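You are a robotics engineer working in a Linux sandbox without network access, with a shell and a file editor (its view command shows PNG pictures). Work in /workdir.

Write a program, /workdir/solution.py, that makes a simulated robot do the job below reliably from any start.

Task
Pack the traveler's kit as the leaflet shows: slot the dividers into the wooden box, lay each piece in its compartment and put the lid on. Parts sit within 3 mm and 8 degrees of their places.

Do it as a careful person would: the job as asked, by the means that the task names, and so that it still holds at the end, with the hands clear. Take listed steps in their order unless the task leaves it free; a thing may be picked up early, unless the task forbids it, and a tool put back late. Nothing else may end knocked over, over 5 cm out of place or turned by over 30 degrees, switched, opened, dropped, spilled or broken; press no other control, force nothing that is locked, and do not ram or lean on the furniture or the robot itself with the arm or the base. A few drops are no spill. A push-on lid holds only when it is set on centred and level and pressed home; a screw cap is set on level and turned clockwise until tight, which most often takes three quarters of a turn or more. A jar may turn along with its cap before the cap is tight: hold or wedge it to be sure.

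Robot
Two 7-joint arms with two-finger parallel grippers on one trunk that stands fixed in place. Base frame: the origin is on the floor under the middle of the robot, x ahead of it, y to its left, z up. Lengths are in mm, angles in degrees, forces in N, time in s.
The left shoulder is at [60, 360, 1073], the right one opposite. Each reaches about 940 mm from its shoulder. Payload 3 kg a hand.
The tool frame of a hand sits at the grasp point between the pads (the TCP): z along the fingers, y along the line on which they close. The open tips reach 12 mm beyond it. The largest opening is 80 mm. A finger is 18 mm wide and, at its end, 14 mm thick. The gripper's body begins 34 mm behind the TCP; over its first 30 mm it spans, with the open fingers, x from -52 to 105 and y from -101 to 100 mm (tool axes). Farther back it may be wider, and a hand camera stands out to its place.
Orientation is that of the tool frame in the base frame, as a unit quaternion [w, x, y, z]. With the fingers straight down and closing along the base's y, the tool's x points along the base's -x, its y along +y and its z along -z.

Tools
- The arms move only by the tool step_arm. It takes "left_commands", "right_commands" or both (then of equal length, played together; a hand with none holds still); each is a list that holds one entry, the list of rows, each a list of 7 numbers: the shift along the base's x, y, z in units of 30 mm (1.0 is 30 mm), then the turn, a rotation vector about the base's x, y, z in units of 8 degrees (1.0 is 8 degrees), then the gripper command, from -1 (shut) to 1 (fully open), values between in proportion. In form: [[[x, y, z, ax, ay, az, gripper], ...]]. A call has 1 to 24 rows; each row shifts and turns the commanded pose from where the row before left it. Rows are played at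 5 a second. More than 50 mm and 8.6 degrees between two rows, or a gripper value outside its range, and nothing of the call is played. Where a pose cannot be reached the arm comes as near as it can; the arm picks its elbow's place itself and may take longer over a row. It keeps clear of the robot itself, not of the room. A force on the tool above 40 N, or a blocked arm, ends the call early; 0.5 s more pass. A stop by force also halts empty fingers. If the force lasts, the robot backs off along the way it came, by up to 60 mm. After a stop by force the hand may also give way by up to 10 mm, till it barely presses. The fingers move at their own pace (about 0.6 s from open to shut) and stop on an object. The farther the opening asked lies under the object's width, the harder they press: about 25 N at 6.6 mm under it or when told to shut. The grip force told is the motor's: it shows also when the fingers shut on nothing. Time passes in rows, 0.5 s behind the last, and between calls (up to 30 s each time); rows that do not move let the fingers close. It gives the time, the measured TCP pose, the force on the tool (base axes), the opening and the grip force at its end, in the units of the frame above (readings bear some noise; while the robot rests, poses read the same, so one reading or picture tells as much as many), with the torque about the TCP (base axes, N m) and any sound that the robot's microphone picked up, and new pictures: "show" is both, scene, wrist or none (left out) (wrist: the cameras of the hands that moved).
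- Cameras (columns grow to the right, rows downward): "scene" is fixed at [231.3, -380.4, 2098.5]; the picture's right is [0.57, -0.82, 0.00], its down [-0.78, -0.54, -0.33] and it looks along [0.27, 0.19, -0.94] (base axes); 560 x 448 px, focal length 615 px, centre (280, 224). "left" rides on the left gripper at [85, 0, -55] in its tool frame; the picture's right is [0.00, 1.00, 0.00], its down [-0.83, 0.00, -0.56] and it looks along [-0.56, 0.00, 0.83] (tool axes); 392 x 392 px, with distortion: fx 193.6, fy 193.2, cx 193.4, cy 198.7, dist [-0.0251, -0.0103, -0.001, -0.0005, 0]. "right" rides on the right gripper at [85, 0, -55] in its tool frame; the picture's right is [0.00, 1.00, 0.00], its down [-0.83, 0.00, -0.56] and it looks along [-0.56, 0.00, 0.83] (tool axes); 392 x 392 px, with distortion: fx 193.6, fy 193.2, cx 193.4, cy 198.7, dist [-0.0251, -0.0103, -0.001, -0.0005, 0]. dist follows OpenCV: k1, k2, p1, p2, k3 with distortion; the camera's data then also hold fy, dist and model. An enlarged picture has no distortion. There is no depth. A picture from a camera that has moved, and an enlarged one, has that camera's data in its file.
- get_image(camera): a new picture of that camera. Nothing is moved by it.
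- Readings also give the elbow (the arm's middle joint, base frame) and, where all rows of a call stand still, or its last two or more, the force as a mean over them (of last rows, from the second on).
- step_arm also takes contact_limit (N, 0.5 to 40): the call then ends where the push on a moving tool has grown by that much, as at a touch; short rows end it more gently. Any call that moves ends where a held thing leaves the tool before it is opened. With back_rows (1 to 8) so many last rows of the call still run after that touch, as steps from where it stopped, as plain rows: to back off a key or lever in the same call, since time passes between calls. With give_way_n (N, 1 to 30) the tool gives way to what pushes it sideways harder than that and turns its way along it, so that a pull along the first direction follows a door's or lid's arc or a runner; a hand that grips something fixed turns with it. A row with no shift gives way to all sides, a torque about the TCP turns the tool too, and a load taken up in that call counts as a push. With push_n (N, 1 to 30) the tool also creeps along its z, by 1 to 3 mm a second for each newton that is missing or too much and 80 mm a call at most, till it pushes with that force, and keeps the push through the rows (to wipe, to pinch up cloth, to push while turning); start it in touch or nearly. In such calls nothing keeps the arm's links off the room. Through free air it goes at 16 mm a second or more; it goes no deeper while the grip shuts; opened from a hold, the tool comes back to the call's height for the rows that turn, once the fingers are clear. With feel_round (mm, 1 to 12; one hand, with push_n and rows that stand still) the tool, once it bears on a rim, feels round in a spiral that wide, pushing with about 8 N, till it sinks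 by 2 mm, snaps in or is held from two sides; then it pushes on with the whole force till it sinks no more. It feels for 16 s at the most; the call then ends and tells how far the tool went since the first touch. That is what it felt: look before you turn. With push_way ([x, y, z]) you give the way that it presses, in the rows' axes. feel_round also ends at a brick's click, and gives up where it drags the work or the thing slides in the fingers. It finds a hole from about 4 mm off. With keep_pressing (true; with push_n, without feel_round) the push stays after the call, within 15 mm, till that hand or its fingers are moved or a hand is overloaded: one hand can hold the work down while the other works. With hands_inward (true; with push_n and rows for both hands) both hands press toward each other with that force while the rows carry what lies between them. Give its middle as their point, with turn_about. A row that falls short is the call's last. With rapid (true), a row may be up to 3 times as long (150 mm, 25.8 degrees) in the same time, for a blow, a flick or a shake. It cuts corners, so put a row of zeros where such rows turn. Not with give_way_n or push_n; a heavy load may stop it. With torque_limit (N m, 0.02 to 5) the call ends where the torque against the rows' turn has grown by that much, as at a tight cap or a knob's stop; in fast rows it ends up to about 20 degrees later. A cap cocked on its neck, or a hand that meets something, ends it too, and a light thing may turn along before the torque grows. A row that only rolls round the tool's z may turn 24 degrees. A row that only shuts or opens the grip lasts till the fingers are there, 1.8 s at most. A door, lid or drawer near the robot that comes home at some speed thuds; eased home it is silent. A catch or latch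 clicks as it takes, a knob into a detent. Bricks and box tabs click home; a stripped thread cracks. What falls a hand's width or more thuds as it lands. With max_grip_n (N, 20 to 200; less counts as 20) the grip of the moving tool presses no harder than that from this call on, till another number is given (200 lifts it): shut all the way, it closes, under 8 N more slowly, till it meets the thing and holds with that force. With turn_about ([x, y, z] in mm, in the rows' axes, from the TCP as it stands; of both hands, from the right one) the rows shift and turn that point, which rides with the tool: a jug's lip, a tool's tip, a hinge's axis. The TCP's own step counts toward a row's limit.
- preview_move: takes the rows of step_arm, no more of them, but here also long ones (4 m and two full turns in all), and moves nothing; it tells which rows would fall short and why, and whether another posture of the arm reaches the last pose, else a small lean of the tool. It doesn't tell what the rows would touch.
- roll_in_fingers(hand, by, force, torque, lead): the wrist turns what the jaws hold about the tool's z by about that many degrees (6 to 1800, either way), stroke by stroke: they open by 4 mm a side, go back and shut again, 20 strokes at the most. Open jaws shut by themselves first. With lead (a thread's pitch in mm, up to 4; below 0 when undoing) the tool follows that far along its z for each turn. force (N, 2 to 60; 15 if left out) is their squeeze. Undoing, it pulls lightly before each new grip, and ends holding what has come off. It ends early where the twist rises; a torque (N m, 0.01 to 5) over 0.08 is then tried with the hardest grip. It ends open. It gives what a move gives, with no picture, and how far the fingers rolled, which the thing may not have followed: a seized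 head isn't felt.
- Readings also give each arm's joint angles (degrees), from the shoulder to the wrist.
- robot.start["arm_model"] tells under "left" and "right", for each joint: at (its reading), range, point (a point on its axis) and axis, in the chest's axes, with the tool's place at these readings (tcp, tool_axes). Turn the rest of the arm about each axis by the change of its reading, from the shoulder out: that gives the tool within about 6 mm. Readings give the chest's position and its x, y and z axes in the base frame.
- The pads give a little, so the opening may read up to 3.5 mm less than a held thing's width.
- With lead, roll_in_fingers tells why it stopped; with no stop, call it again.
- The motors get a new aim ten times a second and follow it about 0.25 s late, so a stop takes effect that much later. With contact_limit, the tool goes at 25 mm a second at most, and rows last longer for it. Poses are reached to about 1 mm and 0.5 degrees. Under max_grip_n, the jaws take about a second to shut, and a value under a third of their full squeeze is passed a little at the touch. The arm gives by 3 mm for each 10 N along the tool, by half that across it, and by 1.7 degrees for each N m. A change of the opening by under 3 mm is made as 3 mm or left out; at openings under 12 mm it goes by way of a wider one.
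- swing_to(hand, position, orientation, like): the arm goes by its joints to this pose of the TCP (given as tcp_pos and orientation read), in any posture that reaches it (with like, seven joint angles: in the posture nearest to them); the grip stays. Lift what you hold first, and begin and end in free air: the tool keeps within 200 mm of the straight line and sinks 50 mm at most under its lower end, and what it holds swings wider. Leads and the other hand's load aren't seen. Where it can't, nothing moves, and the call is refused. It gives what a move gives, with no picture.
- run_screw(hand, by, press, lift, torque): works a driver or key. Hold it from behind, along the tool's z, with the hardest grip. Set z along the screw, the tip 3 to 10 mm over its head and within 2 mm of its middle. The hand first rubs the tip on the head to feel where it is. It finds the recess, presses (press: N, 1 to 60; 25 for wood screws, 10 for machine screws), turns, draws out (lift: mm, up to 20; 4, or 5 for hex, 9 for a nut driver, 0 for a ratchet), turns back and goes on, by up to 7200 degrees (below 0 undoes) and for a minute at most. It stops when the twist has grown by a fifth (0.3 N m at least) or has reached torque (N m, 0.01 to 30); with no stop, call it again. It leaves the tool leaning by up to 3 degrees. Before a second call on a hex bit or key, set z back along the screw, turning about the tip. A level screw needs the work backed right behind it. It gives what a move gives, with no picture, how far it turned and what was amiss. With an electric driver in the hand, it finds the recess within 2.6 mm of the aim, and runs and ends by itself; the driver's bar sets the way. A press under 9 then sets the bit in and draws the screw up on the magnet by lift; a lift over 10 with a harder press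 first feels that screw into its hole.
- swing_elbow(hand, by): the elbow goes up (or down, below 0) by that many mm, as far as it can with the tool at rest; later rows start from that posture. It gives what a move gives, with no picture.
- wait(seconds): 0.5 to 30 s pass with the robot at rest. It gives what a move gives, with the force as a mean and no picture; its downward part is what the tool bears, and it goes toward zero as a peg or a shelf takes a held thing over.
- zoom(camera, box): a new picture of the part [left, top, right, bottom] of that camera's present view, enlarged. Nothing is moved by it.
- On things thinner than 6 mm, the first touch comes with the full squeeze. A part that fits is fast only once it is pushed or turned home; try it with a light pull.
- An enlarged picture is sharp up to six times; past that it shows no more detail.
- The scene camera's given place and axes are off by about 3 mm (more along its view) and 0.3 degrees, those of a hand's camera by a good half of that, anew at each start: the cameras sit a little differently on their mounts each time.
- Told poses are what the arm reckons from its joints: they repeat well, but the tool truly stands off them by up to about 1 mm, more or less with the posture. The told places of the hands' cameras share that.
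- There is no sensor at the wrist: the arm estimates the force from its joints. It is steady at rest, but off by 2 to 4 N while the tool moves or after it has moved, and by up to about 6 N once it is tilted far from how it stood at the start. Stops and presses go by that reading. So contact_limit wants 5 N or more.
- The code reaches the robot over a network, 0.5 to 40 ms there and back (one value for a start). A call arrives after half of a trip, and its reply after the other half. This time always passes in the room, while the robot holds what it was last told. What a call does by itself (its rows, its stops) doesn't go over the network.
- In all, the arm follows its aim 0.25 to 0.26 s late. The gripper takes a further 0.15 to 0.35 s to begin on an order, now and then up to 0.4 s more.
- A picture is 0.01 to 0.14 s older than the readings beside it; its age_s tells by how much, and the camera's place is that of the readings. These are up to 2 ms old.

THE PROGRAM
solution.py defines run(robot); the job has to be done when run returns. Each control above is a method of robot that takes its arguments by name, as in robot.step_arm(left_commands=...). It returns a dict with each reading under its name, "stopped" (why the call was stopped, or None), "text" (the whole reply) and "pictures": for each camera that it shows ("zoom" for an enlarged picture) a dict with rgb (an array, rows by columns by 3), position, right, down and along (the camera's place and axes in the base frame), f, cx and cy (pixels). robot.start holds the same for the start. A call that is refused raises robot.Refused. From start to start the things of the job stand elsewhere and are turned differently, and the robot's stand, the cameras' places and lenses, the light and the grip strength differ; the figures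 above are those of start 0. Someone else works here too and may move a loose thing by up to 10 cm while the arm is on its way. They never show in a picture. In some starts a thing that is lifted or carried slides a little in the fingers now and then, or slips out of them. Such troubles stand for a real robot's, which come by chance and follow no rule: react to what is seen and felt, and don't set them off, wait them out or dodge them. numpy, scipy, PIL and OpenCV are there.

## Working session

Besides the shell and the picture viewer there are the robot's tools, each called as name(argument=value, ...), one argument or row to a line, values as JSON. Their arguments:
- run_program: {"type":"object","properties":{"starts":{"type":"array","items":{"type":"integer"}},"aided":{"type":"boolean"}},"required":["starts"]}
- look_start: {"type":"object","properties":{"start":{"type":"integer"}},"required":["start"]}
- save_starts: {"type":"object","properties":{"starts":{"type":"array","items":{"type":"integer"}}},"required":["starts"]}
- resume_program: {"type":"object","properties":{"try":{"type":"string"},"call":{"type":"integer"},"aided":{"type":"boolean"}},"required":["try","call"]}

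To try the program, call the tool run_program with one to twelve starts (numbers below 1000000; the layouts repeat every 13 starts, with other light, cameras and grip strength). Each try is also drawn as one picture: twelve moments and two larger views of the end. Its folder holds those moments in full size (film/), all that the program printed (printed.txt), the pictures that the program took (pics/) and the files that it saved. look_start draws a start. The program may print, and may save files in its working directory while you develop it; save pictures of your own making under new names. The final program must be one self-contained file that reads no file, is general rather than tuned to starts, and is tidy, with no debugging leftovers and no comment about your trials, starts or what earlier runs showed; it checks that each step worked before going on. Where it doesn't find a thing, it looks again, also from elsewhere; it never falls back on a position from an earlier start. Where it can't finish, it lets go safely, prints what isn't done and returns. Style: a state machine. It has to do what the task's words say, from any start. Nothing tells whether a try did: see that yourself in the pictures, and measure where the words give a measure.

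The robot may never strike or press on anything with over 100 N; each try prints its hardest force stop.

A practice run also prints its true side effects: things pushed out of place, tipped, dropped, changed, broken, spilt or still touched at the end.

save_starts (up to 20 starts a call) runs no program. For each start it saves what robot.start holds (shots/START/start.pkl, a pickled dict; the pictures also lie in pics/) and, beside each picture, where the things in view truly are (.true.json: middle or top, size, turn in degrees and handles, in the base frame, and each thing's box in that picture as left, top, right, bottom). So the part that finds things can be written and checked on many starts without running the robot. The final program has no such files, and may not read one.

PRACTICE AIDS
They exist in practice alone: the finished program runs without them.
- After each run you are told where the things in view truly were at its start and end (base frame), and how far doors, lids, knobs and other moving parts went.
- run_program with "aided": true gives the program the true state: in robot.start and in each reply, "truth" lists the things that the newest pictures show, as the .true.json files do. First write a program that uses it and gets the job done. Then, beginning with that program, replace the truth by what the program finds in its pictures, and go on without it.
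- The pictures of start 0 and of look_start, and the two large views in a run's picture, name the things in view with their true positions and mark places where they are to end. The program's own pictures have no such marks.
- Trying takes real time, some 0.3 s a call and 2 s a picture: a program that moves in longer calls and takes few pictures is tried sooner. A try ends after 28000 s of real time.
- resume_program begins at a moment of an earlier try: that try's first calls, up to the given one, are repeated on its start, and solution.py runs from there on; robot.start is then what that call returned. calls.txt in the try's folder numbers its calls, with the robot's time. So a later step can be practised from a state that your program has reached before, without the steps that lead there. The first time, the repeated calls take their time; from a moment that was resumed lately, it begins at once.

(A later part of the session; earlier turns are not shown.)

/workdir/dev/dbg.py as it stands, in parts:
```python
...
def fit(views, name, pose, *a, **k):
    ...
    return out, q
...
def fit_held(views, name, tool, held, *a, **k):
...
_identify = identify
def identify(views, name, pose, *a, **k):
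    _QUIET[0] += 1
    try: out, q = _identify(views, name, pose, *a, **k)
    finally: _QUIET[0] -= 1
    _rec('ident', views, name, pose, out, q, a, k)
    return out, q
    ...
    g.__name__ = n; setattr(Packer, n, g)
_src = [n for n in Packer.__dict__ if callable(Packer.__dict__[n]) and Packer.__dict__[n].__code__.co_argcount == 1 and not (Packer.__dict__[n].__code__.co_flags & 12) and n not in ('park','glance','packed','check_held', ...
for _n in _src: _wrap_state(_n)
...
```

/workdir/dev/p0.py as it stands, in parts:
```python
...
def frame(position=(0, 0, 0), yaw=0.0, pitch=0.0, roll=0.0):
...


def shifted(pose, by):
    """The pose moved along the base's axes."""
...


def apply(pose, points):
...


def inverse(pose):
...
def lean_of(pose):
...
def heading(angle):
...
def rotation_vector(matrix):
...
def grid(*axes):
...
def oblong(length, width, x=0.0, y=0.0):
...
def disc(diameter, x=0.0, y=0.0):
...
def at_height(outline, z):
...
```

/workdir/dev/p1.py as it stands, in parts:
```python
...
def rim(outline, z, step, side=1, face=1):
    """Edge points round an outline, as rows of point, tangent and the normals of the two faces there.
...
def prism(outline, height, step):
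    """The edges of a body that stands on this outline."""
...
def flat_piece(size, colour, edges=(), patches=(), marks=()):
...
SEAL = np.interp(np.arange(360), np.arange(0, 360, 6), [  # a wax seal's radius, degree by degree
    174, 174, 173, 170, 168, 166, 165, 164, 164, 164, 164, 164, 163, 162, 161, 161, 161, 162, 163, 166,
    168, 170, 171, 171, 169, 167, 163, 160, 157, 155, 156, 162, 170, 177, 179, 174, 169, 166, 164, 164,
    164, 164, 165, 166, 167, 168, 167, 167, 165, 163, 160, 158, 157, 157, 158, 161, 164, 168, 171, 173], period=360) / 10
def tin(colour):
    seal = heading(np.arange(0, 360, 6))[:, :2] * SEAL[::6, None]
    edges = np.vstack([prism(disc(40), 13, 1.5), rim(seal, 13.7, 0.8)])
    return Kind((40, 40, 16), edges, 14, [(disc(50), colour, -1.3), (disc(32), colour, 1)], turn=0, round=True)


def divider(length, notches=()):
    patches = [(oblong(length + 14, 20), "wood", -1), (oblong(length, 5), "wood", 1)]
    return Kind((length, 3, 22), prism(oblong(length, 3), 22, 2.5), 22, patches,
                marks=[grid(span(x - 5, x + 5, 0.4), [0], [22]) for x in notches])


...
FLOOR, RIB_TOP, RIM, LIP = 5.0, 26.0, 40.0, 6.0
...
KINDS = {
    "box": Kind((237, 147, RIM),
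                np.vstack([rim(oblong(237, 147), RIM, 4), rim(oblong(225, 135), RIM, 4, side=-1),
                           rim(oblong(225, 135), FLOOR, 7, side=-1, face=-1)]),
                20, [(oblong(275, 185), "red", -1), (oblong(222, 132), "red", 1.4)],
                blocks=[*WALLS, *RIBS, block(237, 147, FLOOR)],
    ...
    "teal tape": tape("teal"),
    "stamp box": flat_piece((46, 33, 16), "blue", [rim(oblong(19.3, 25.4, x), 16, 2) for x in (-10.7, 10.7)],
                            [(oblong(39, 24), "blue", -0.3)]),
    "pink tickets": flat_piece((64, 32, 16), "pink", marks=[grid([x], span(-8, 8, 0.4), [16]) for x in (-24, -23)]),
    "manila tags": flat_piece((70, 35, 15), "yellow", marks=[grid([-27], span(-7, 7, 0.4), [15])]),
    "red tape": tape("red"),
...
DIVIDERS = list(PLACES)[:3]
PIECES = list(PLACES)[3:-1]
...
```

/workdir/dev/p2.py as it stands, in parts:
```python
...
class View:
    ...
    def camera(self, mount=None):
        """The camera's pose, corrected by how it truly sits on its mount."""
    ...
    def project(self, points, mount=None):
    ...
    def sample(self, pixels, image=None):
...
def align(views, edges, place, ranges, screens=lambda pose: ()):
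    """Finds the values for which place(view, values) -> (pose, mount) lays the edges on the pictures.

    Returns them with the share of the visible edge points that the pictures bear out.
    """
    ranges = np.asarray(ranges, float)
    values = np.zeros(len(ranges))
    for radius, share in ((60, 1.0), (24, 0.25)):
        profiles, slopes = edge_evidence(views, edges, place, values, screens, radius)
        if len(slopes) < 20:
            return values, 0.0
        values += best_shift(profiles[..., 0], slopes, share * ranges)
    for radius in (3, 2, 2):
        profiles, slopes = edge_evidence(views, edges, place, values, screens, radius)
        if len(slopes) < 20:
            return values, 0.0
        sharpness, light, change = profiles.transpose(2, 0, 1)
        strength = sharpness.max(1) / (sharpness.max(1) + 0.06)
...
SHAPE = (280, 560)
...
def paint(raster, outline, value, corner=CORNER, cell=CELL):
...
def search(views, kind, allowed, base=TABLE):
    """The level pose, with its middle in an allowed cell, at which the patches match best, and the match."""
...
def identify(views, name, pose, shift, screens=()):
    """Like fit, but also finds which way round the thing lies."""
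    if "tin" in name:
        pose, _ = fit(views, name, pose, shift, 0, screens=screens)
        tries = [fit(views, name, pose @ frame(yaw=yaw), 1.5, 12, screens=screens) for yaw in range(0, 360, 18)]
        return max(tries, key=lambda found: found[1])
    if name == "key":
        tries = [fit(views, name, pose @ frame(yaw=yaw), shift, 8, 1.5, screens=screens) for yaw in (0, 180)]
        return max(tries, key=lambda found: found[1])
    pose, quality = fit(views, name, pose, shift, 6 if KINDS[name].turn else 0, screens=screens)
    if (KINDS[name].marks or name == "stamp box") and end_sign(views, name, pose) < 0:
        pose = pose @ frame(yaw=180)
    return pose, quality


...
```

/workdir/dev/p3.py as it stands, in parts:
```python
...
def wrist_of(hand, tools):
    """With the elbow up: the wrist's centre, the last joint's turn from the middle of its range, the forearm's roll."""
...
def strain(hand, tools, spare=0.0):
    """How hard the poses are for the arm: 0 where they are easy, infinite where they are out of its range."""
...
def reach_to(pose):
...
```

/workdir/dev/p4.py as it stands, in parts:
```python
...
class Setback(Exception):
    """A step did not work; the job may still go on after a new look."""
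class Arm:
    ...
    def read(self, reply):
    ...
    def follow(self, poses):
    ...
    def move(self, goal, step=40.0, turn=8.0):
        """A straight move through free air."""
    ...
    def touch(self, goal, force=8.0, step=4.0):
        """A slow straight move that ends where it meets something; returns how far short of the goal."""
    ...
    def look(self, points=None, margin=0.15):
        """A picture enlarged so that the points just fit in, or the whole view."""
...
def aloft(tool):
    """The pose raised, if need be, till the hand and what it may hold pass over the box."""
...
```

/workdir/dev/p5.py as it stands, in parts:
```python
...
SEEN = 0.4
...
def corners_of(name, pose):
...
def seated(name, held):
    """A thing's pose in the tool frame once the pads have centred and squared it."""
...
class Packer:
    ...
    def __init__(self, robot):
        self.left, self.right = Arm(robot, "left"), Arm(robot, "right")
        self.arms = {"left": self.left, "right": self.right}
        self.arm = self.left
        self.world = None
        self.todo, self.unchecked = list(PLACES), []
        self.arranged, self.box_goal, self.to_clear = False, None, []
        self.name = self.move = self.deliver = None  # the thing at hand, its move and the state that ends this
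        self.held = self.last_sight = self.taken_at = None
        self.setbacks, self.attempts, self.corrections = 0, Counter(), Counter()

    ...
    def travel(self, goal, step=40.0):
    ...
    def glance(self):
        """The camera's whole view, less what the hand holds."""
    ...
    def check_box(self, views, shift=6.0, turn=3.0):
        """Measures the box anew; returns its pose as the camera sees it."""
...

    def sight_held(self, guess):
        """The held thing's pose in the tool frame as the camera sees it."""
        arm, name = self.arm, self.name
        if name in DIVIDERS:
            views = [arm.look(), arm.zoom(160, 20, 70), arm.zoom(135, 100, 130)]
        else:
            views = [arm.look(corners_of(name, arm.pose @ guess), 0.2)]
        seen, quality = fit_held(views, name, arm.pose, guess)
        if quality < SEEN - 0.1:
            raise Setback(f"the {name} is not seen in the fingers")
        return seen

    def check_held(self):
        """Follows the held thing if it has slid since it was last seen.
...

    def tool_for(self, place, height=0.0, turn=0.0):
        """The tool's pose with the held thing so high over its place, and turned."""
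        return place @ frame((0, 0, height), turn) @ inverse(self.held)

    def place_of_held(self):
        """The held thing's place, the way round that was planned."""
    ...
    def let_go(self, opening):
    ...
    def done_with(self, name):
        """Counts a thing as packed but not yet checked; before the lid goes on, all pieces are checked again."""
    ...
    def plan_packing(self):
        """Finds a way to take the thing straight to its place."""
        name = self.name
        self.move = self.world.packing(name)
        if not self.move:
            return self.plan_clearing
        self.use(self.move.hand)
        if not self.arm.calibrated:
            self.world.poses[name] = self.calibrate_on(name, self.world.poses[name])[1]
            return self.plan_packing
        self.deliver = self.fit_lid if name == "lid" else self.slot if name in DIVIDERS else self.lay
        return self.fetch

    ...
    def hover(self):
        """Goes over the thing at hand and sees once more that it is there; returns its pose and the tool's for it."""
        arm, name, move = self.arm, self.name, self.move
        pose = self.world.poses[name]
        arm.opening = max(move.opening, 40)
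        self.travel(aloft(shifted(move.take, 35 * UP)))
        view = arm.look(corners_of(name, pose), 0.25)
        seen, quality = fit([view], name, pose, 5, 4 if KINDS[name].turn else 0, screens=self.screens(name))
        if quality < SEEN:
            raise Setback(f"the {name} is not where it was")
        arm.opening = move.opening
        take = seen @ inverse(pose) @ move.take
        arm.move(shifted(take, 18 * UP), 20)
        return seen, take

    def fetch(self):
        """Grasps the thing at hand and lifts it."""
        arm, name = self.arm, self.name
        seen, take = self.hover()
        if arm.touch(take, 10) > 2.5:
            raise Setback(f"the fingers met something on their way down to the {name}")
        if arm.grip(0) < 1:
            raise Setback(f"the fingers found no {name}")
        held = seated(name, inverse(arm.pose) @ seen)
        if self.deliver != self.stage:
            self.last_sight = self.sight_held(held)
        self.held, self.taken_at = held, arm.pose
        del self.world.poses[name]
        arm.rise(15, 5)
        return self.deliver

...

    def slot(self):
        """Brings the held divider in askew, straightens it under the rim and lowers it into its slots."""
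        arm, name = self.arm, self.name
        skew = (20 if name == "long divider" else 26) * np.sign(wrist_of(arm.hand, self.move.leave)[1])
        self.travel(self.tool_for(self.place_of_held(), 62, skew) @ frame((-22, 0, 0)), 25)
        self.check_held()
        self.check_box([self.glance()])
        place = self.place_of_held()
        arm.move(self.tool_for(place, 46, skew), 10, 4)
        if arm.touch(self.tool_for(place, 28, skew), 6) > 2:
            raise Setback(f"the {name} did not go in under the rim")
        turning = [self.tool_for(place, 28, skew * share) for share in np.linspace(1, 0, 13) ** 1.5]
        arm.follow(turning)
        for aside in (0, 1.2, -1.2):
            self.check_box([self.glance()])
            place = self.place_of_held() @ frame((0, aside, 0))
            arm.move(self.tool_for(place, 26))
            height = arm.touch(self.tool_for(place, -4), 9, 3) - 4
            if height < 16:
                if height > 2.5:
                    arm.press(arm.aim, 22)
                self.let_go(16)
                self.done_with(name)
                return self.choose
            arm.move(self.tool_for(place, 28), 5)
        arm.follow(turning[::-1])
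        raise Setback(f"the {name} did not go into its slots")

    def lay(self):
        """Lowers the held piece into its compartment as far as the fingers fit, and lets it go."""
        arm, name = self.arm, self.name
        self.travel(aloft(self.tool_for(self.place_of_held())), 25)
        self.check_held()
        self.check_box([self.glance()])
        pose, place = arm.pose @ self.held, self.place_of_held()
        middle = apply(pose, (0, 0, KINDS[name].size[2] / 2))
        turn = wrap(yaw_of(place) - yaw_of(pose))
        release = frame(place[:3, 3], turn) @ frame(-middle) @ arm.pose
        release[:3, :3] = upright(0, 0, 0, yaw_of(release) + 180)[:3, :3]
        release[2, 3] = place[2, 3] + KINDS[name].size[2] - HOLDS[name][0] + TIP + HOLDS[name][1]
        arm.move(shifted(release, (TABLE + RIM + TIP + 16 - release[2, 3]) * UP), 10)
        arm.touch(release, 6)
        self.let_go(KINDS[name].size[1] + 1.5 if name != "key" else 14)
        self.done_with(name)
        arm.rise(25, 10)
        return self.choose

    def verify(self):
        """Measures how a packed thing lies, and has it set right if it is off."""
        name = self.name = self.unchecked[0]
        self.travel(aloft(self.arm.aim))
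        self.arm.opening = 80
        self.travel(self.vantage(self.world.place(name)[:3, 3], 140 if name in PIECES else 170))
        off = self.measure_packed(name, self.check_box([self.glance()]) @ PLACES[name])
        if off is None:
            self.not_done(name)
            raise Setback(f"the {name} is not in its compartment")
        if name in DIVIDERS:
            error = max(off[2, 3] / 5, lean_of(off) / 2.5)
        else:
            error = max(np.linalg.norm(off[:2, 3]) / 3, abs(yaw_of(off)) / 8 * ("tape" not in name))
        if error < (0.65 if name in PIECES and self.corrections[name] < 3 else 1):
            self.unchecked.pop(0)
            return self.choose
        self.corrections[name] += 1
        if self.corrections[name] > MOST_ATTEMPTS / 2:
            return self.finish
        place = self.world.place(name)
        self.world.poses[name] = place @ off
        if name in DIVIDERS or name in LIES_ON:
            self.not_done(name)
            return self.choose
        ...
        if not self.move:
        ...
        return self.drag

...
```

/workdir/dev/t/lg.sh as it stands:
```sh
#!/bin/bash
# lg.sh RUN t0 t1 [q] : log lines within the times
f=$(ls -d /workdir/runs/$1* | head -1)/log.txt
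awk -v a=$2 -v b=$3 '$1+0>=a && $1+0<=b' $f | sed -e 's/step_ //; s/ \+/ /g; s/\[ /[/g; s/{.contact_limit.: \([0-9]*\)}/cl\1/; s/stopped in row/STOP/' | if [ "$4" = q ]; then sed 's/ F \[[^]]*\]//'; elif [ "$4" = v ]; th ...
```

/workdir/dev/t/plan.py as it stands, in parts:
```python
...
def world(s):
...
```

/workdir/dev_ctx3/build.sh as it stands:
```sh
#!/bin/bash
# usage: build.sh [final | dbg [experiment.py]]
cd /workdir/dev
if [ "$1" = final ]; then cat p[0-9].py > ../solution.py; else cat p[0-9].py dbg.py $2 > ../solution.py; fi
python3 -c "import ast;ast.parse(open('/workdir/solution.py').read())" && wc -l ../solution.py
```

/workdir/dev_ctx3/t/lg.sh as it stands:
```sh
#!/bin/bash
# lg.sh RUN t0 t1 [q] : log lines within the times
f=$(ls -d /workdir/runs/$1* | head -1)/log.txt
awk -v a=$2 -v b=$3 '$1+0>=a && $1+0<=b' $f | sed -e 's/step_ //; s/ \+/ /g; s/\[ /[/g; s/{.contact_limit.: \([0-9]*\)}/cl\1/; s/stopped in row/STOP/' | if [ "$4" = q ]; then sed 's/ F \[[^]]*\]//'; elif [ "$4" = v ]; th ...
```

```bash
cd /workdir && cat > dev/t/ed.py <<'E'
def sub(f,a,b):
    f='/workdir/dev/'+f; s=open(f).read(); assert s.count(a)==1,(f,s.count(a),a); open(f,'w').write(s.replace(a,b))
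def cut(f,a,b,new):
    f='/workdir/dev/'+f; s=open(f).read(); i=s.index(a); j=s.index(b,i) if b else len(s); open(f,'w').write(s[:i]+new+s[j:])
E
python3 - <<'E'
exec(open('/workdir/dev/t/ed.py').read())
sub('p1.py','prism(disc(40), 13, 1.5)','prism(disc(40), 12.8, 1.5)')
sub('p1.py','flat_piece((46, 33, 16), "blue", [rim(oblong(19.3, 25.4, x), 16, 2)','flat_piece((46.3, 33.2, 15.6), "blue", [rim(oblong(19.1, 25.4, x), 16, 2)')
sub('p1.py','(64, 32, 16)','(63.8, 31.6, 15.5)')
sub('p1.py','(70, 35, 15)','(70, 35, 14.7)')
cut('p2.py','def identify','    if name == "key"','''def seal_turn(view, pose):
    """By how much a tin's seal is turned from this pose, told by the lobes of its wax."""
    rays = heading(np.arange(360))[:, None] * np.arange(18.8, 14, -0.1)[:, None] + (0, 0, 13.7)
    tones = view.sample(view.project(apply(pose, rays.reshape(-1, 3)))).reshape(360, -1, 3)
    saturation = np.linalg.norm(tones[..., 1:] - view.grey[1:], axis=-1)
    wax = np.maximum.accumulate(saturation > np.percentile(saturation, [15, 85]).mean(), axis=1)
    likeness = np.fft.rfft(wax.sum(1)) * np.fft.rfft(SEAL).conj()
    likeness[:3] = 0  # size, centring and slant say nothing about the turn
    return float(np.fft.irfft(likeness).argmax())


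def identify(views, name, pose, shift, screens=()):
    """Like fit, but also finds which way round the thing lies."""
    if "tin" in name:
        for _ in range(2):
            pose, _ = fit(views, name, pose, shift, 0, screens=screens)
            pose = pose @ frame(yaw=seal_turn(views[0], pose))
        return fit(views, name, pose, 2, 0, screens=screens)
''')
cut('p5.py','    def sight_held','    def tool_for','''    def sight_held(self, guess, points=None):
        """The held thing's pose in the tool frame as the camera sees it, in a picture of all of it or of some points."""
        arm, name = self.arm, self.name
        view = arm.look(corners_of(name, arm.pose @ guess) if points is None else apply(arm.pose @ guess, points), 0.2)
        seen, quality = fit_held([view], name, arm.pose, guess)
        if quality < SEEN - 0.1:
            raise Setback(f"the {name} is not seen in the fingers")
        return seen

    def follow_piece(self):
        """Takes note if the held piece has slid. Its depth is seen with a steady error, so only a change counts."""
        slip = self.sight_held(self.first_sight) @ inverse(self.first_sight)
        if np.linalg.norm(slip[:3, 3]) > 1.5 or abs(rotation_vector(slip[:3, :3])[1]) > 3:
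            self.held = seated(self.name, slip @ self.held)

    def follow_divider(self):
        """Measures where the held divider sits along its length, by the end that lies right under the camera."""
        length, _, height = KINDS[self.name].size
        end = np.array([np.sign(self.held[0, 0]) * length / 2, 0, height])
        for window in (16, 4):
            seen = self.sight_held(self.held, end + grid([-window, window], [0], [0]))
            self.held = shifted(self.held, (apply(seen, end) - apply(self.held, end)) * [1, 0, 0])

    def measure_packed(self, name, place):
        """How a thing in the box lies relative to its place, or None if it is not there."""
        screens = self.screens(name)
        view = self.arm.look(corners_of(name, place), 0.25)
        if "tin" in name:
            pose, quality = identify([view], name, place, 6, screens)
        else:
            shift = (0.5, 6) if name in DIVIDERS else 6
            pose, quality = fit([view], name, place, shift, 0 if "tape" in name else 8, screens=screens)
        if name in PIECES and quality < 0.5:
            view = self.arm.look(corners_of(name, place), 0.6)
            nearby = paint(np.zeros(SHAPE, np.uint8), apply(place, at_height(oblong(36, 36), 0)), 1)
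            guesses = [place, search([view], KINDS[name], nearby > 0, place[2, 3])[0]]
            tries = [(pose, quality), *(identify([view], name, guess, 12, screens) for guess in guesses)]
            pose, quality = max(tries, key=lambda found: found[1])
        return inverse(place) @ pose if quality > SEEN - 0.1 else None

''')
sub('p5.py','self.held = self.last_sight = self.taken_at','self.held = self.first_sight = self.taken_at')
sub('p5.py','''        if self.deliver != self.stage:
            self.last_sight = self.sight_held(held)
''','''        if self.deliver == self.lay:
            self.first_sight = self.sight_held(held)
''')
sub('p5.py','else self.slot if name in DIVIDERS','else self.level if name in DIVIDERS')
cut('p5.py','    def slot(self)','    def lay','''    def level(self):
        """Stands the held divider on a wall of the box: that squares it in the fingers and tells how low it hangs."""
        place, box = self.place_of_held(), self.world.poses["box"]
        spots = grid([0], [-70.5, 70.5], [RIM]) if self.name == "long divider" else grid([-115.5, 115.5], [0], [RIM])
        wall = min((shifted(place, spot - place[:3, 3]) for spot in apply(box, spots)),
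                   key=lambda wall: strain("right", self.tool_for(wall)) + reach_to(wall) / 1000)
        self.travel(self.tool_for(wall, 28), 25)
        hang = self.arm.touch(self.tool_for(wall, -12), 12) - 12
        if not -8 < hang < 10:
            raise Setback(f"the {self.name} did not meet the box's wall")
        self.held = self.held @ frame((0, 0, -hang))
        return self.slot

    def slot(self):
        """Brings the held divider in askew, straightens it under the rim and lowers it into its slots."""
        arm, name = self.arm, self.name
        skew = (20 if name == "long divider" else 26) * np.sign(wrist_of(arm.hand, self.move.leave)[1])
        self.travel(self.tool_for(self.place_of_held(), 62, skew) @ frame((-22, 0, 0)), 25)
        self.follow_divider()
        self.check_box([self.glance()])
        place = self.place_of_held()
        arm.move(self.tool_for(place, 46, skew), 10, 4)
        if arm.touch(self.tool_for(place, 28, skew), 6) > 2:
            raise Setback(f"the {name} did not go in under the rim")
        turning = [self.tool_for(place, 28, skew * share) for share in np.linspace(1, 0, 13) ** 1.5]
        arm.follow(turning)
        self.check_box([self.glance()])
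        for aside in (0, 1.2, -1.2):
            place = self.place_of_held() @ frame((0, aside, 0))
            arm.move(self.tool_for(place, 26))
            if arm.touch(self.tool_for(place, -5), 9, 3) - 5 < 3:
                break
            arm.move(self.tool_for(place, 28), 5)
            try:
                self.check_box([self.glance()])
            except Setback:  # it is stuck in its slots, and the box has come up with it
                arm.touch(self.tool_for(place, -8), 20, 3)
                break
        else:
            arm.follow(turning[::-1])
            raise Setback(f"the {name} did not go into its slots")
        self.let_go(16)
        self.done_with(name)
        return self.choose

''')
sub('p5.py','''        self.travel(aloft(self.tool_for(self.place_of_held())), 25)
        self.check_held()
''','''        self.travel(aloft(self.tool_for(self.place_of_held())), 25)
        self.follow_piece()
''')
sub('p5.py','''            self.check_held()
''','''            self.held = self.sight_held(self.held)
''')
sub('p5.py','''            error = max(off[2, 3] / 5, lean_of(off) / 2.5)
''','''            error = (abs(off[1, 3]) + abs(off[1, 0]) * KINDS[name].size[0] / 2) / 4
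''')
sub('dbg.py',"'check_held','place_of_held'","'follow_piece','follow_divider','place_of_held'")
E
dev/build.sh dbg
```

```text
1839 ../solution.py
```

run_program(
  starts=[1,3,9,8],
  aided=true,
)

```text
start 1: the program ran to its end; ended at 374 s after 226 calls; force stops 0; side effects: none; picture: runs/017_start1/film.png
truly, at the start (base frame, mm): keepsake box middle [795.0, -131.0, 760.0], turned -92.0 degrees; long divider middle [671.0, 136.0, 755.0], turned -79.0 degrees; short divider middle [605.0, 123.0, 755.0], turned -79.0 degrees; short divider middle [638.0, 130.0, 755.0], turned -79.0 degrees; bee seal tin middle [896.0, -335.0, 748.0], turned 111.0 degrees; tree seal tin middle [833.0, -459.0, 748.0], turned 161.0 degrees; teal washi tape middle [913.0, -122.0, 747.0], turned 162.0 degrees; postage stamp box middle [613.0, -37.0, 748.0], turned -133.0 degrees; pink ticket bundle middle [627.0, -424.0, 748.0], turned 36.0 degrees; manila tag bundle middle [781.0, -364.0, 747.0], turned -44.0 degrees; red washi tape middle [600.0, -257.0, 747.0], turned -128.0 degrees; little brass key middle [671.0, -240.0, 753.0], turned -73.0 degrees; keepsake box lid middle [824.0, 148.0, 756.0], turned -105.0 degrees; divider rest middle [638.0, 130.0, 746.0], turned -79.0 degrees; teal box inner wall middle [735.0, 327.0, 741.0], turned to -0.0 degrees (shut 90.0, open 0.0); key rest middle [670.0, -239.0, 745.0], turned -73.0 degrees
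truly, at the end (base frame, mm): keepsake box middle [755.0, -171.0, 760.0], turned -57.0 degrees; long divider middle [754.0, -154.0, 774.0], turned -78.0 degrees; short divider middle [602.0, 123.0, 755.0], turned -79.0 degrees; short divider middle [636.0, 129.0, 755.0], turned -79.0 degrees; bee seal tin middle [896.0, -335.0, 748.0], turned 111.0 degrees; tree seal tin middle [833.0, -459.0, 748.0], turned 161.0 degrees; teal washi tape middle [913.0, -122.0, 747.0], turned 162.0 degrees; postage stamp box middle [613.0, -37.0, 748.0], turned -133.0 degrees; pink ticket bundle middle [627.0, -424.0, 748.0], turned 36.0 degrees; manila tag bundle middle [781.0, -364.0, 747.0], turned -44.0 degrees; red washi tape middle [600.0, -257.0, 747.0], turned -128.0 degrees; little brass key middle [671.0, -240.0, 753.0], turned -73.0 degrees; keepsake box lid middle [824.0, 148.0, 756.0], turned -105.0 degrees; key rest middle [670.0, -239.0, 745.0], turned -73.0 degrees; teal box left front ear middle [607.0, 387.0, 741.0], turned to -0.0 degrees (shut 90.0, open 0.0); teal box left side middle [606.0, 489.0, 741.0], turned to 0.0 degrees (shut 90.0, open 0.0)
truly, parts that move: teal box inner wall turns from 90 (shut) to 0 (open) degrees: -0 at the start, -0 to -0 on the way, -0 at the end; teal box left front ear turns from 90 (shut) to 0 (open) degrees: -0 at the start, -0 to -0 on the way, -0 at the end; teal box left side turns from 90 (shut) to 0 (open) degrees: 0 at the start, 0 to 0 on the way, 0 at the end; teal box wall top turns from 90 (shut) to 0 (open) degrees: -0 at the start, -0 to -0 on the way, -0 at the end
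119 Setback: the long divider is not seen in the fingers.
155 Setback: the long divider is not seen in the fingers.
192 Setback: the long divider is not seen in the fingers.
279 Setback: the long divider is not seen in the fingers.
316 Setback: the long divider is not seen in the fingers.
354 Setback: the long divider is not seen in the fingers.
357 Setback: the right arm was stopped: stopped in row 3 (right hand): the held thing left the tool; the commanded
Not done: long divider, first short divider, second short divider, bee tin, tree tin, teal tape, stamp box, pi
pics 45 cpu 67

start 3: the program ran to its end; ended at 580 s after 353 calls; force stops 0; side effects: none; picture: runs/017_start3/film.png
truly, at the start (base frame, mm): keepsake box middle [775.0, -130.0, 760.0], turned -90.0 degrees; long divider middle [667.0, 100.0, 755.0], turned -83.0 degrees; short divider middle [600.0, 92.0, 755.0], turned -83.0 degrees; short divider middle [634.0, 96.0, 755.0], turned -83.0 degrees; bee seal tin middle [902.0, -206.0, 748.0], turned -170.0 degrees; tree seal tin middle [643.0, -263.0, 748.0], turned -152.0 degrees; teal washi tape middle [916.0, -462.0, 747.0], turned -75.0 degrees; postage stamp box middle [790.0, -375.0, 748.0], turned -126.0 degrees; pink ticket bundle middle [647.0, -409.0, 748.0], turned -55.0 degrees; manila tag bundle middle [857.0, -303.0, 747.0], turned 94.0 degrees; red washi tape middle [778.0, -442.0, 747.0], turned 156.0 degrees; little brass key middle [605.0, -123.0, 753.0], turned -56.0 degrees; keepsake box lid middle [799.0, 139.0, 756.0], turned -89.0 degrees; divider rest middle [634.0, 96.0, 746.0], turned -83.0 degrees; key rest middle [604.0, -123.0, 745.0], turned -56.0 degrees
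truly, at the end (base frame, mm): keepsake box middle [750.0, -140.0, 760.0], turned -85.0 degrees; long divider middle [667.0, 100.0, 755.0], turned -83.0 degrees; short divider middle [600.0, 92.0, 755.0], turned -83.0 degrees; short divider middle [633.0, 96.0, 755.0], turned -83.0 degrees; bee seal tin middle [902.0, -206.0, 748.0], turned -170.0 degrees; tree seal tin middle [643.0, -263.0, 748.0], turned -152.0 degrees; teal washi tape middle [916.0, -462.0, 747.0], turned -75.0 degrees; postage stamp box middle [790.0, -375.0, 748.0], turned -126.0 degrees; pink ticket bundle middle [647.0, -409.0, 748.0], turned -55.0 degrees; manila tag bundle middle [857.0, -303.0, 747.0], turned 94.0 degrees; red washi tape middle [778.0, -442.0, 747.0], turned 156.0 degrees; little brass key middle [605.0, -123.0, 753.0], turned -56.0 degrees; keepsake box lid middle [799.0, 139.0, 756.0], turned -89.0 degrees; teal box left front ear middle [607.0, 387.0, 741.0], turned to -0.0 degrees (shut 90.0, open 0.0); teal box left side middle [606.0, 489.0, 741.0], turned to 0.0 degrees (shut 90.0, open 0.0); key rest middle [604.0, -123.0, 745.0], turned -56.0 degrees
truly, parts that move: teal box left front ear turns from 90 (shut) to 0 (open) degrees: -0 at the start, -0 to -0 on the way, -0 at the end; teal box left side turns from 90 (shut) to 0 (open) degrees: 0 at the start, 0 to 0 on the way, 0 at the end; teal box left back ear turns from 90 (shut) to 0 (open) degrees: 0 at the start, 0 to 0 on the way, 0 at the end; teal box inner wall turns from 90 (shut) to 0 (open) degrees: -0 at the start, -0 to -0 on the way, -0 at the end
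101 Setback: the long divider is not seen in the fingers.
163 Setback: the long divider is not seen in the fingers.
225 Setback: the long divider is not seen in the fingers.
333 Setback: the long divider is not seen in the fingers.
395 Setback: the long divider is not seen in the fingers.
455 Setback: the long divider is not seen in the fingers.
566 Setback: the long divider is not seen in the fingers.
Not done: long divider, first short divider, second short divider, bee tin, tree tin, teal tape, stamp box, pi
pics 80 cpu 137

start 9: the program ran to its end; ended at 460 s after 286 calls; force stops 0; side effects: none; picture: runs/017_start9/film.png
truly, at the start (base frame, mm): keepsake box middle [778.0, -140.0, 760.0], turned 78.0 degrees; long divider middle [670.0, 150.0, 755.0], turned -97.0 degrees; short divider middle [602.0, 159.0, 755.0], turned -97.0 degrees; short divider middle [636.0, 155.0, 755.0], turned -97.0 degrees; bee seal tin middle [915.0, -200.0, 748.0], turned 169.0 degrees; tree seal tin middle [600.0, -487.0, 748.0], turned 44.0 degrees; teal washi tape middle [673.0, -336.0, 747.0], turned -7.0 degrees; postage stamp box middle [802.0, -320.0, 748.0], turned 177.0 degrees; pink ticket bundle middle [592.0, -380.0, 748.0], turned 179.0 degrees; manila tag bundle middle [900.0, -484.0, 747.0], turned -163.0 degrees; red washi tape middle [711.0, -440.0, 747.0], turned 116.0 degrees; little brass key middle [587.0, -82.0, 753.0], turned -78.0 degrees; keepsake box lid middle [805.0, 138.0, 756.0], turned -91.0 degrees; divider rest middle [636.0, 155.0, 746.0], turned -97.0 degrees; key rest middle [586.0, -81.0, 745.0], turned -78.0 degrees; teal box left front ear middle [607.0, 387.0, 741.0], turned to -0.0 degrees (shut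 90.0, open 0.0)
truly, at the end (base frame, mm): keepsake box middle [746.0, -120.0, 760.0], turned 97.0 degrees; long divider middle [669.0, 149.0, 755.0], turned -98.0 degrees; short divider middle [602.0, 159.0, 755.0], turned -97.0 degrees; short divider middle [636.0, 155.0, 755.0], turned -97.0 degrees; bee seal tin middle [915.0, -200.0, 748.0], turned 169.0 degrees; tree seal tin middle [600.0, -487.0, 748.0], turned 44.0 degrees; teal washi tape middle [673.0, -336.0, 747.0], turned -7.0 degrees; postage stamp box middle [802.0, -320.0, 748.0], turned 177.0 degrees; pink ticket bundle middle [592.0, -380.0, 748.0], turned 179.0 degrees; manila tag bundle middle [900.0, -484.0, 747.0], turned -163.0 degrees; red washi tape middle [711.0, -440.0, 747.0], turned 116.0 degrees; little brass key middle [587.0, -82.0, 753.0], turned -78.0 degrees; keepsake box lid middle [805.0, 138.0, 756.0], turned -91.0 degrees; teal box left front ear middle [607.0, 387.0, 741.0], turned to -0.0 degrees (shut 90.0, open 0.0); teal box left side middle [606.0, 489.0, 741.0], turned to 0.0 degrees (shut 90.0, open 0.0); teal box left back ear middle [607.0, 590.0, 741.0], turned to 0.0 degrees (shut 90.0, open 0.0)
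truly, parts that move: teal box left front ear turns from 90 (shut) to 0 (open) degrees: -0 at the start, -0 to -0 on the way, -0 at the end; teal box left side turns from 90 (shut) to 0 (open) degrees: 0 at the start, 0 to 0 on the way, 0 at the end; teal box left back ear turns from 90 (shut) to 0 (open) degrees: 0 at the start, 0 to 0 on the way, 0 at the end; teal box inner wall turns from 90 (shut) to 0 (open) degrees: -0 at the start, -0 to -0 on the way, -0 at the end
103 Setback: the long divider is not seen in the fingers.
140 Setback: the long divider is not seen in the fingers.
178 Setback: the long divider is not seen in the fingers.
273 Setback: the long divider is not seen in the fingers.
311 Setback: the long divider is not seen in the fingers.
348 Setback: the long divider is not seen in the fingers.
440 Setback: the long divider is not seen in the fingers.
Not done: long divider, first short divider, second short divider, bee tin, tree tin, teal tape, stamp box, pi
pics 56 cpu 66

start 8: the program ran to its end; ended at 422 s after 271 calls; force stops 0; side effects: none; picture: runs/017_start8/film.png
truly, at the start (base frame, mm): keepsake box middle [813.0, -147.0, 760.0], turned -80.0 degrees; long divider middle [665.0, 130.0, 755.0], turned -90.0 degrees; short divider middle [597.0, 129.0, 755.0], turned -90.0 degrees; short divider middle [631.0, 129.0, 755.0], turned -90.0 degrees; bee seal tin middle [715.0, -478.0, 748.0], turned -172.0 degrees; tree seal tin middle [795.0, -369.0, 748.0], turned 5.0 degrees; teal washi tape middle [791.0, -434.0, 747.0], turned -143.0 degrees; postage stamp box middle [655.0, -57.0, 748.0], turned 104.0 degrees; pink ticket bundle middle [605.0, -291.0, 748.0], turned -173.0 degrees; manila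 tag bundle middle [930.0, -338.0, 747.0], turned 133.0 degrees; red washi tape middle [855.0, -444.0, 747.0], turned 23.0 degrees; little brass key middle [618.0, -169.0, 753.0], turned -98.0 degrees; keepsake box lid middle [805.0, 127.0, 756.0], turned -94.0 degrees; divider rest middle [631.0, 129.0, 746.0], turned -90.0 degrees; key rest middle [617.0, -168.0, 745.0], turned -98.0 degrees
truly, at the end (base frame, mm): keepsake box middle [758.0, -136.0, 760.0], turned -90.0 degrees; long divider middle [667.0, 130.0, 755.0], turned -90.0 degrees; short divider middle [599.0, 129.0, 755.0], turned -90.0 degrees; short divider middle [633.0, 130.0, 755.0], turned -90.0 degrees; bee seal tin middle [715.0, -478.0, 748.0], turned -172.0 degrees; tree seal tin middle [795.0, -369.0, 748.0], turned 5.0 degrees; teal washi tape middle [791.0, -434.0, 747.0], turned -143.0 degrees; postage stamp box middle [655.0, -57.0, 748.0], turned 104.0 degrees; pink ticket bundle middle [605.0, -291.0, 748.0], turned -173.0 degrees; manila tag bundle middle [930.0, -338.0, 747.0], turned 133.0 degrees; red washi tape middle [855.0, -444.0, 747.0], turned 23.0 degrees; little brass key middle [618.0, -169.0, 753.0], turned -98.0 degrees; keepsake box lid middle [805.0, 127.0, 756.0], turned -94.0 degrees; key rest middle [617.0, -168.0, 745.0], turned -98.0 degrees; teal box left front ear middle [607.0, 387.0, 741.0], turned to -0.0 degrees (shut 90.0, open 0.0); teal box left side middle [606.0, 489.0, 741.0], turned to 0.0 degrees (shut 90.0, open 0.0)
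truly, parts that move: teal box left front ear turns from 90 (shut) to 0 (open) degrees: -0 at the start, -0 to -0 on the way, -0 at the end; teal box left side turns from 90 (shut) to 0 (open) degrees: 0 at the start, 0 to 0 on the way, 0 at the end; teal box left back ear turns from 90 (shut) to 0 (open) degrees: 0 at the start, 0 to 0 on the way, 0 at the end; teal box inner wall turns from 90 (shut) to 0 (open) degrees: -0 at the start, -0 to -0 on the way, -0 at the end; teal box wall top turns from 90 (shut) to 0 (open) degrees: -0 at the start, -0 to -0 on the way, -0 at the end
83 Setback: the long divider is not where it was.
134 Setback: the long divider is not seen in the fingers.
170 Setback: the long divider is not seen in the fingers.
255 Setback: the long divider is not seen in the fingers.
289 Setback: the long divider is not seen in the fingers.
324 Setback: the long divider is not seen in the fingers.
407 Setback: the long divider is not seen in the fingers.
Not done: long divider, first short divider, second short divider, bee tin, tree tin, teal tape, stamp box, pi
pics 57 cpu 72
```

```bash
cd /workdir && W=190 dev/t/lg.sh 017_start1 350 362; echo; W=150 dev/t/lg.sh 017_start1 107 120 | cut -c1-150; echo; W=150 dev/t/lg.sh 017_start8 30 84 v | tail -12
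```

```text
 351.0 #209 r n4 [709.5, -231.4, 804.8] yaw 123.3 lean 0.0 w 2.4 F [1.3, 0.0, 0.6] cl12 STOP 4 (right hand): the force on the tool changed by as much as was asked; the commanded pose now lie
 351.0 STATE slot long divider
 351.9 #210 r n2 [708.7, -231.2, 830.9] yaw 123.3 lean 0.1 w 2.4 F [1.7, -2.2, -2.3] 
 352.6 #211 r n1 [708.9, -231.4, 831.8] yaw 123.3 lean 0.0 w 2.4 F [1.4, -1.8, -2.9] 
 354.0 #212 r n4 [754.7, -175.4, 832.1] yaw 103.2 lean 0.4 w 2.4 F [0.3, 0.7, -1.9] 
 354.0 held99 long divider v[43] q1.00 [748.8 -149.8 807.7] -77.0/0.6 moved [0.1 -0.1 0.4] 0.1 err [-0.3 0.3 0.7] 0.0 tilt 0
 354.0 slip xyz [-0.1 -0. -0.6] pitch 0.5
 354.0 held100 long divider v[44] q0.00 [748.8 -149.6 807.3] -77.1/0.3 moved [0. 0. 0.] -0.0 err [-0.3 0.4 0.3] -0.1 tilt 0
 354.0 slip xyz [0. -0. -0.] pitch -0.0
 354.0 SETBACK the long divider is not seen in the fingers
 354.0 >> Setback: the long divider is not seen in the fingers.
 354.0 STATE recover long divider
 355.1 #215 r n3 [754.5, -175.4, 832.2] yaw 103.4 lean 0.4 w 2.4 F [0.2, 0.5, -2.0] 
 355.9 #216 r n1 [754.5, -175.4, 832.1] yaw 103.4 lean 0.4 w 2.4 F [0.2, 0.6, -2.0] 
 355.9 STATE survey long divider
 357.1 #217 r n8 [754.6, -175.0, 914.7] yaw 103.4 lean 0.2 w 0.0 F [0.3, -2.5, -1.0] STOP 3 (right hand): the held thing left the tool; the commanded pose is now the measured one 
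 357.1 SETBACK the right arm was stopped: STOP 3 (right hand): the held thing left the tool; the commanded pose is now the measured one
 357.1 >> Setback: the right arm was stopped: STOP 3 (right hand): the held thing left the tool; the commanded pose is now the measured one.
 357.1 STATE recover long divider
 357.1 STATE finish long divider
 359.5 #218 r n9 [711.1, -21.0, 914.3] yaw 102.3 lean 0.2 w 0.0 F [1.5, -1.5, 1.1] 
 361.4 #219 r n7 [673.4, 110.2, 914.2] yaw 101.6 lean 0.2 w 0.0 F [-2.0, -0.8, -1.9] 

 109.2 #60 r n9 [691.8, -60.2, 831.9] yaw 111.8 lean 0.3 w 2.4 F [0.1, 0.0, -1.4] 
 111.5 #61 r n9 [708.4, -230.9, 831.1] yaw 122.5 lean 0.1 w 2.4 F [0.9, -0.9, -0.2] 
 114.4 #62 r n13 [708.8, -231.8, 803.5] yaw 122.5 lean 0.1 w 2.4 F [0.1, 1.2, 0.0] cl12 STOP 12 (right hand): the force on the tool changed by as much
 115.7 #63 r n4 [708.7, -231.7, 803.5] yaw 122.5 lean 0.1 w 2.4 F [0.0, 1.0, 0.0] cl12 STOP 4 (right hand): the force on the tool changed by as much a
 115.7 STATE slot long divider
 116.6 #64 r n2 [707.8, -231.4, 829.4] yaw 122.5 lean 0.1 w 2.4 F [-2.2, 0.1, -0.8] 
 117.3 #65 r n1 [707.9, -231.4, 831.1] yaw 122.5 lean 0.1 w 2.4 F [-2.2, -0.9, -1.4] 
 118.6 #66 r n4 [754.4, -176.0, 830.6] yaw 103.0 lean 0.3 w 2.4 F [-1.2, 0.6, -1.3] 
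 118.6 held20 long divider v[12] q1.00 [748.1 -150.9 807.4] -77.2/0.7 moved [0.2 -0.6 0.4] -0.1 err [-1. 0.2 0.3] -0.2 tilt 0
 118.6 slip xyz [0. 0.7 -0.6] pitch 0.4
 118.6 held21 long divider v[13] q0.00 [748.6 -150.6 807. ] -77.1/0.3 moved [0. 0. 0.] 0.0 err [-0.4 0.4 -0. ] -0.1 tilt 0
 118.6 slip xyz [0. -0. 0.] pitch 0.0
 118.6 SETBACK the long divider is not seen in the fingers
 118.6 >> Setback: the long divider is not seen in the fingers.
 118.6 STATE recover long divider
 119.8 #69 r n3 [754.2, -175.4, 830.7] yaw 102.7 lean 0.1 w 2.4 F [-0.7, 0.4, -2.6] 

 55.4 fit15 box v[7] q0.77 [813. -145.9 740.3] -79.9/0.0 moved [0.2 -0.4 0.3] -0.1 err [-0. 1.1 0.3] 0.1 tilt 0
 61.5 fit16 box v[8] q0.85 [814. -150.9 739.9] -79.9/0.0 moved [5.1 0.1 -0.1] -0.0 err [1. -3.9 -0.1] 0.1 tilt 0
 75.8 fit17 box v[9] q0.86 [757.2 -135.4 739.8] -90.1/0.0 moved [-0.2 -0.1 -0.2] -0.3 err [0.2 0.6 -0.2] -0.1 tilt 0
 75.8 STATE choose 
 78.2 sign long divider 0.085
 78.2 ident18 long divider v[10] q0.91 [665.2 130.5 744. ] -89.7/0.0 moved [-0.1 -0.2 0. ] 0.0 err [0.2 0.5 0. ] 0.3 tilt 0
 78.2 STATE plan_packing long divider
 78.2 STATE fetch long divider
 82.8 fit19 long divider v[11] q0.00 [665.5 132.7 744. ] -89.8/0.0 moved [-2.2 0.3 0. ] -0.1 err [0.5 2.7 0. ] 0.2 tilt 0
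 82.8 SETBACK the long divider is not where it was
 82.8 >> Setback: the long divider is not where it was.
 82.8 STATE recover long divider
```

```bash
cd /workdir && python3 dev/t/show.py 017_start8 f19 f16 f18 -s 400
```

```text
(no output)
```

View /workdir/view/a.png

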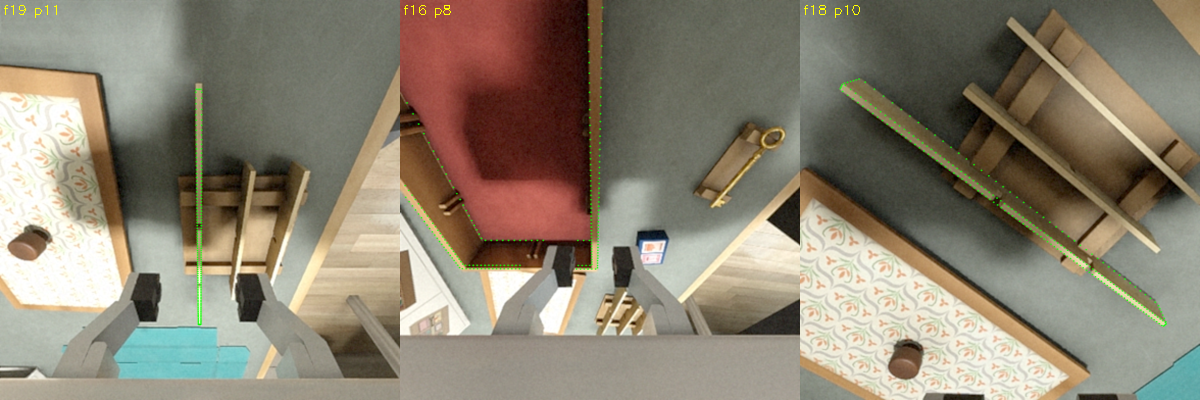

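```bash
cd /workdir && python3 - <<'E'
exec(open('/workdir/dev/t/ed.py').read())
s=open('dev/p2.py').read(); open('dev/p2.py','w').write(s.replace('len(slopes) < 20','len(slopes) < 10'))
sub('p1.py','prism(oblong(length, 3), 22, 2.5)','prism(oblong(length, 3), 22, 2)')
sub('p5.py','for window in (16, 4):','for window in (16, 6):')
sub('p5.py','''        seen, quality = fit([view], name, pose, 5, 4 if KINDS[name].turn else 0, screens=self.screens(name))
''','''        shift, turn = (0, 5) if name in DIVIDERS else 5, 4 if KINDS[name].turn else 0
        seen, quality = fit([view], name, pose, shift, turn, screens=self.screens(name))
''')
sub('p5.py','shift = (0.5, 6) if','shift = (0, 6) if')
E
dev/build.sh dbg
```

```text
1840 ../solution.py
```

run_program(
  starts=[1,9],
  aided=true,
)

```text
start 1: the program ran to its end; ended at 718 s after 564 calls; force stops 0; side effects: none; picture: runs/018_start1/film.png
truly, at the start (base frame, mm): keepsake box middle [795.0, -131.0, 760.0], turned -92.0 degrees; long divider middle [671.0, 136.0, 755.0], turned -79.0 degrees; short divider middle [605.0, 123.0, 755.0], turned -79.0 degrees; short divider middle [638.0, 130.0, 755.0], turned -79.0 degrees; bee seal tin middle [896.0, -335.0, 748.0], turned 111.0 degrees; tree seal tin middle [833.0, -459.0, 748.0], turned 161.0 degrees; teal washi tape middle [913.0, -122.0, 747.0], turned 162.0 degrees; postage stamp box middle [613.0, -37.0, 748.0], turned -133.0 degrees; pink ticket bundle middle [627.0, -424.0, 748.0], turned 36.0 degrees; manila tag bundle middle [781.0, -364.0, 747.0], turned -44.0 degrees; red washi tape middle [600.0, -257.0, 747.0], turned -128.0 degrees; little brass key middle [671.0, -240.0, 753.0], turned -73.0 degrees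; keepsake box lid middle [824.0, 148.0, 756.0], turned -105.0 degrees; divider rest middle [638.0, 130.0, 746.0], turned -79.0 degrees; teal box inner wall middle [735.0, 327.0, 741.0], turned to -0.0 degrees (shut 90.0, open 0.0); key rest middle [670.0, -239.0, 745.0], turned -73.0 degrees
truly, at the end (base frame, mm): keepsake box middle [754.0, -171.0, 760.0], turned -57.0 degrees; long divider middle [753.0, -171.0, 756.0], turned -57.0 degrees; short divider middle [729.0, -133.0, 756.0], turned -147.0 degrees; short divider middle [767.0, -191.0, 756.0], turned -147.0 degrees; bee seal tin middle [739.0, -85.0, 753.0], turned -57.0 degrees; teal washi tape middle [776.0, -144.0, 752.0], turned -106.0 degrees; postage stamp box middle [719.0, -181.0, 753.0], turned -57.0 degrees; manila tag bundle middle [763.0, -248.0, 752.0], turned -57.0 degrees; red washi tape middle [775.0, -143.0, 767.0], turned -171.0 degrees; little brass key middle [764.0, -249.0, 762.0], turned -56.0 degrees; keepsake box lid middle [754.0, -171.0, 790.0], turned -57.0 degrees; key rest middle [670.0, -239.0, 745.0], turned -73.0 degrees; teal box left front ear middle [607.0, 387.0, 741.0], turned to -0.0 degrees (shut 90.0, open 0.0); teal box left side middle [606.0, 489.0, 741.0], turned to 0.0 degrees (shut 90.0, open 0.0); teal box left back ear middle [607.0, 590.0, 741.0], turned to 0.0 degrees (shut 90.0, open 0.0); teal box front wall middle [735.0, 387.0, 741.0], turned to -0.0 degrees (shut 90.0, open 0.0)
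truly, parts that move: teal box inner wall turns from 90 (shut) to 0 (open) degrees: -0 at the start, -0 to -0 on the way, -0 at the end; teal box left front ear turns from 90 (shut) to 0 (open) degrees: -0 at the start, -0 to -0 on the way, -0 at the end; teal box left side turns from 90 (shut) to 0 (open) degrees: 0 at the start, 0 to 0 on the way, 0 at the end; teal box wall top turns from 90 (shut) to 0 (open) degrees: -0 at the start, -0 to -0 on the way, -0 at the end; teal box left back ear turns from 90 (shut) to 0 (open) degrees: 0 at the start, 0 to 0 on the way, 0 at the end; teal box front wall turns from 90 (shut) to 0 (open) degrees: -0 at the start, -0 to -0 on the way, -0 at the end
507 mani [1.8 0.9] 0
549 Setback: no way to the key was found.
pics 123 cpu 39

start 9: the program ran to its end; ended at 743 s after 557 calls; force stops 0; side effects: none; picture: runs/018_start9/film.png
truly, at the start (base frame, mm): keepsake box middle [778.0, -140.0, 760.0], turned 78.0 degrees; long divider middle [670.0, 150.0, 755.0], turned -97.0 degrees; short divider middle [602.0, 159.0, 755.0], turned -97.0 degrees; short divider middle [636.0, 155.0, 755.0], turned -97.0 degrees; bee seal tin middle [915.0, -200.0, 748.0], turned 169.0 degrees; tree seal tin middle [600.0, -487.0, 748.0], turned 44.0 degrees; teal washi tape middle [673.0, -336.0, 747.0], turned -7.0 degrees; postage stamp box middle [802.0, -320.0, 748.0], turned 177.0 degrees; pink ticket bundle middle [592.0, -380.0, 748.0], turned 179.0 degrees; manila tag bundle middle [900.0, -484.0, 747.0], turned -163.0 degrees; red washi tape middle [711.0, -440.0, 747.0], turned 116.0 degrees; little brass key middle [587.0, -82.0, 753.0], turned -78.0 degrees; keepsake box lid middle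 [805.0, 138.0, 756.0], turned -91.0 degrees; divider rest middle [636.0, 155.0, 746.0], turned -97.0 degrees; key rest middle [586.0, -81.0, 745.0], turned -78.0 degrees; teal box left front ear middle [607.0, 387.0, 741.0], turned to -0.0 degrees (shut 90.0, open 0.0)
truly, at the end (base frame, mm): keepsake box middle [743.0, -120.0, 760.0], turned 98.0 degrees; long divider middle [743.0, -120.0, 756.0], turned 98.0 degrees; short divider middle [748.0, -164.0, 756.0], turned -172.0 degrees; short divider middle [739.0, -96.0, 756.0], turned -172.0 degrees; teal washi tape middle [711.0, -135.0, 752.0], turned 92.0 degrees; postage stamp box middle [779.0, -127.0, 753.0], turned 97.0 degrees; pink ticket bundle middle [700.0, -57.0, 753.0], turned 97.0 degrees; manila tag bundle middle [769.0, -47.0, 752.0], turned 98.0 degrees; red washi tape middle [708.0, -134.0, 767.0], turned 4.0 degrees; little brass key middle [766.0, -45.0, 762.0], turned 98.0 degrees; keepsake box lid middle [743.0, -120.0, 790.0], turned -82.0 degrees; teal box left front ear middle [607.0, 387.0, 741.0], turned to -0.0 degrees (shut 90.0, open 0.0); teal box left side middle [606.0, 489.0, 741.0], turned to 0.0 degrees (shut 90.0, open 0.0); teal box left back ear middle [607.0, 590.0, 741.0], turned to 0.0 degrees (shut 90.0, open 0.0); key rest middle [586.0, -81.0, 745.0], turned -78.0 degrees; teal box front wall middle [735.0, 387.0, 741.0], turned to -0.0 degrees (shut 90.0, open 0.0)
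truly, parts that move: teal box left front ear turns from 90 (shut) to 0 (open) degrees: -0 at the start, -0 to -0 on the way, -0 at the end; teal box left side turns from 90 (shut) to 0 (open) degrees: 0 at the start, 0 to 0 on the way, 0 at the end; teal box left back ear turns from 90 (shut) to 0 (open) degrees: 0 at the start, 0 to 0 on the way, 0 at the end; teal box inner wall turns from 90 (shut) to 0 (open) degrees: -0 at the start, -0 to -0 on the way, -0 at the end; teal box wall top turns from 90 (shut) to 0 (open) degrees: -0 at the start, -0 to -0 on the way, -0 at the end; teal box front wall turns from 90 (shut) to 0 (open) degrees: -0 at the start, -0 to -0 on the way, -0 at the end
288 bee  [ 2. -0.] -1
482 Setback: the fingertips did not meet the manila tags.
pics 120 cpu 29
```

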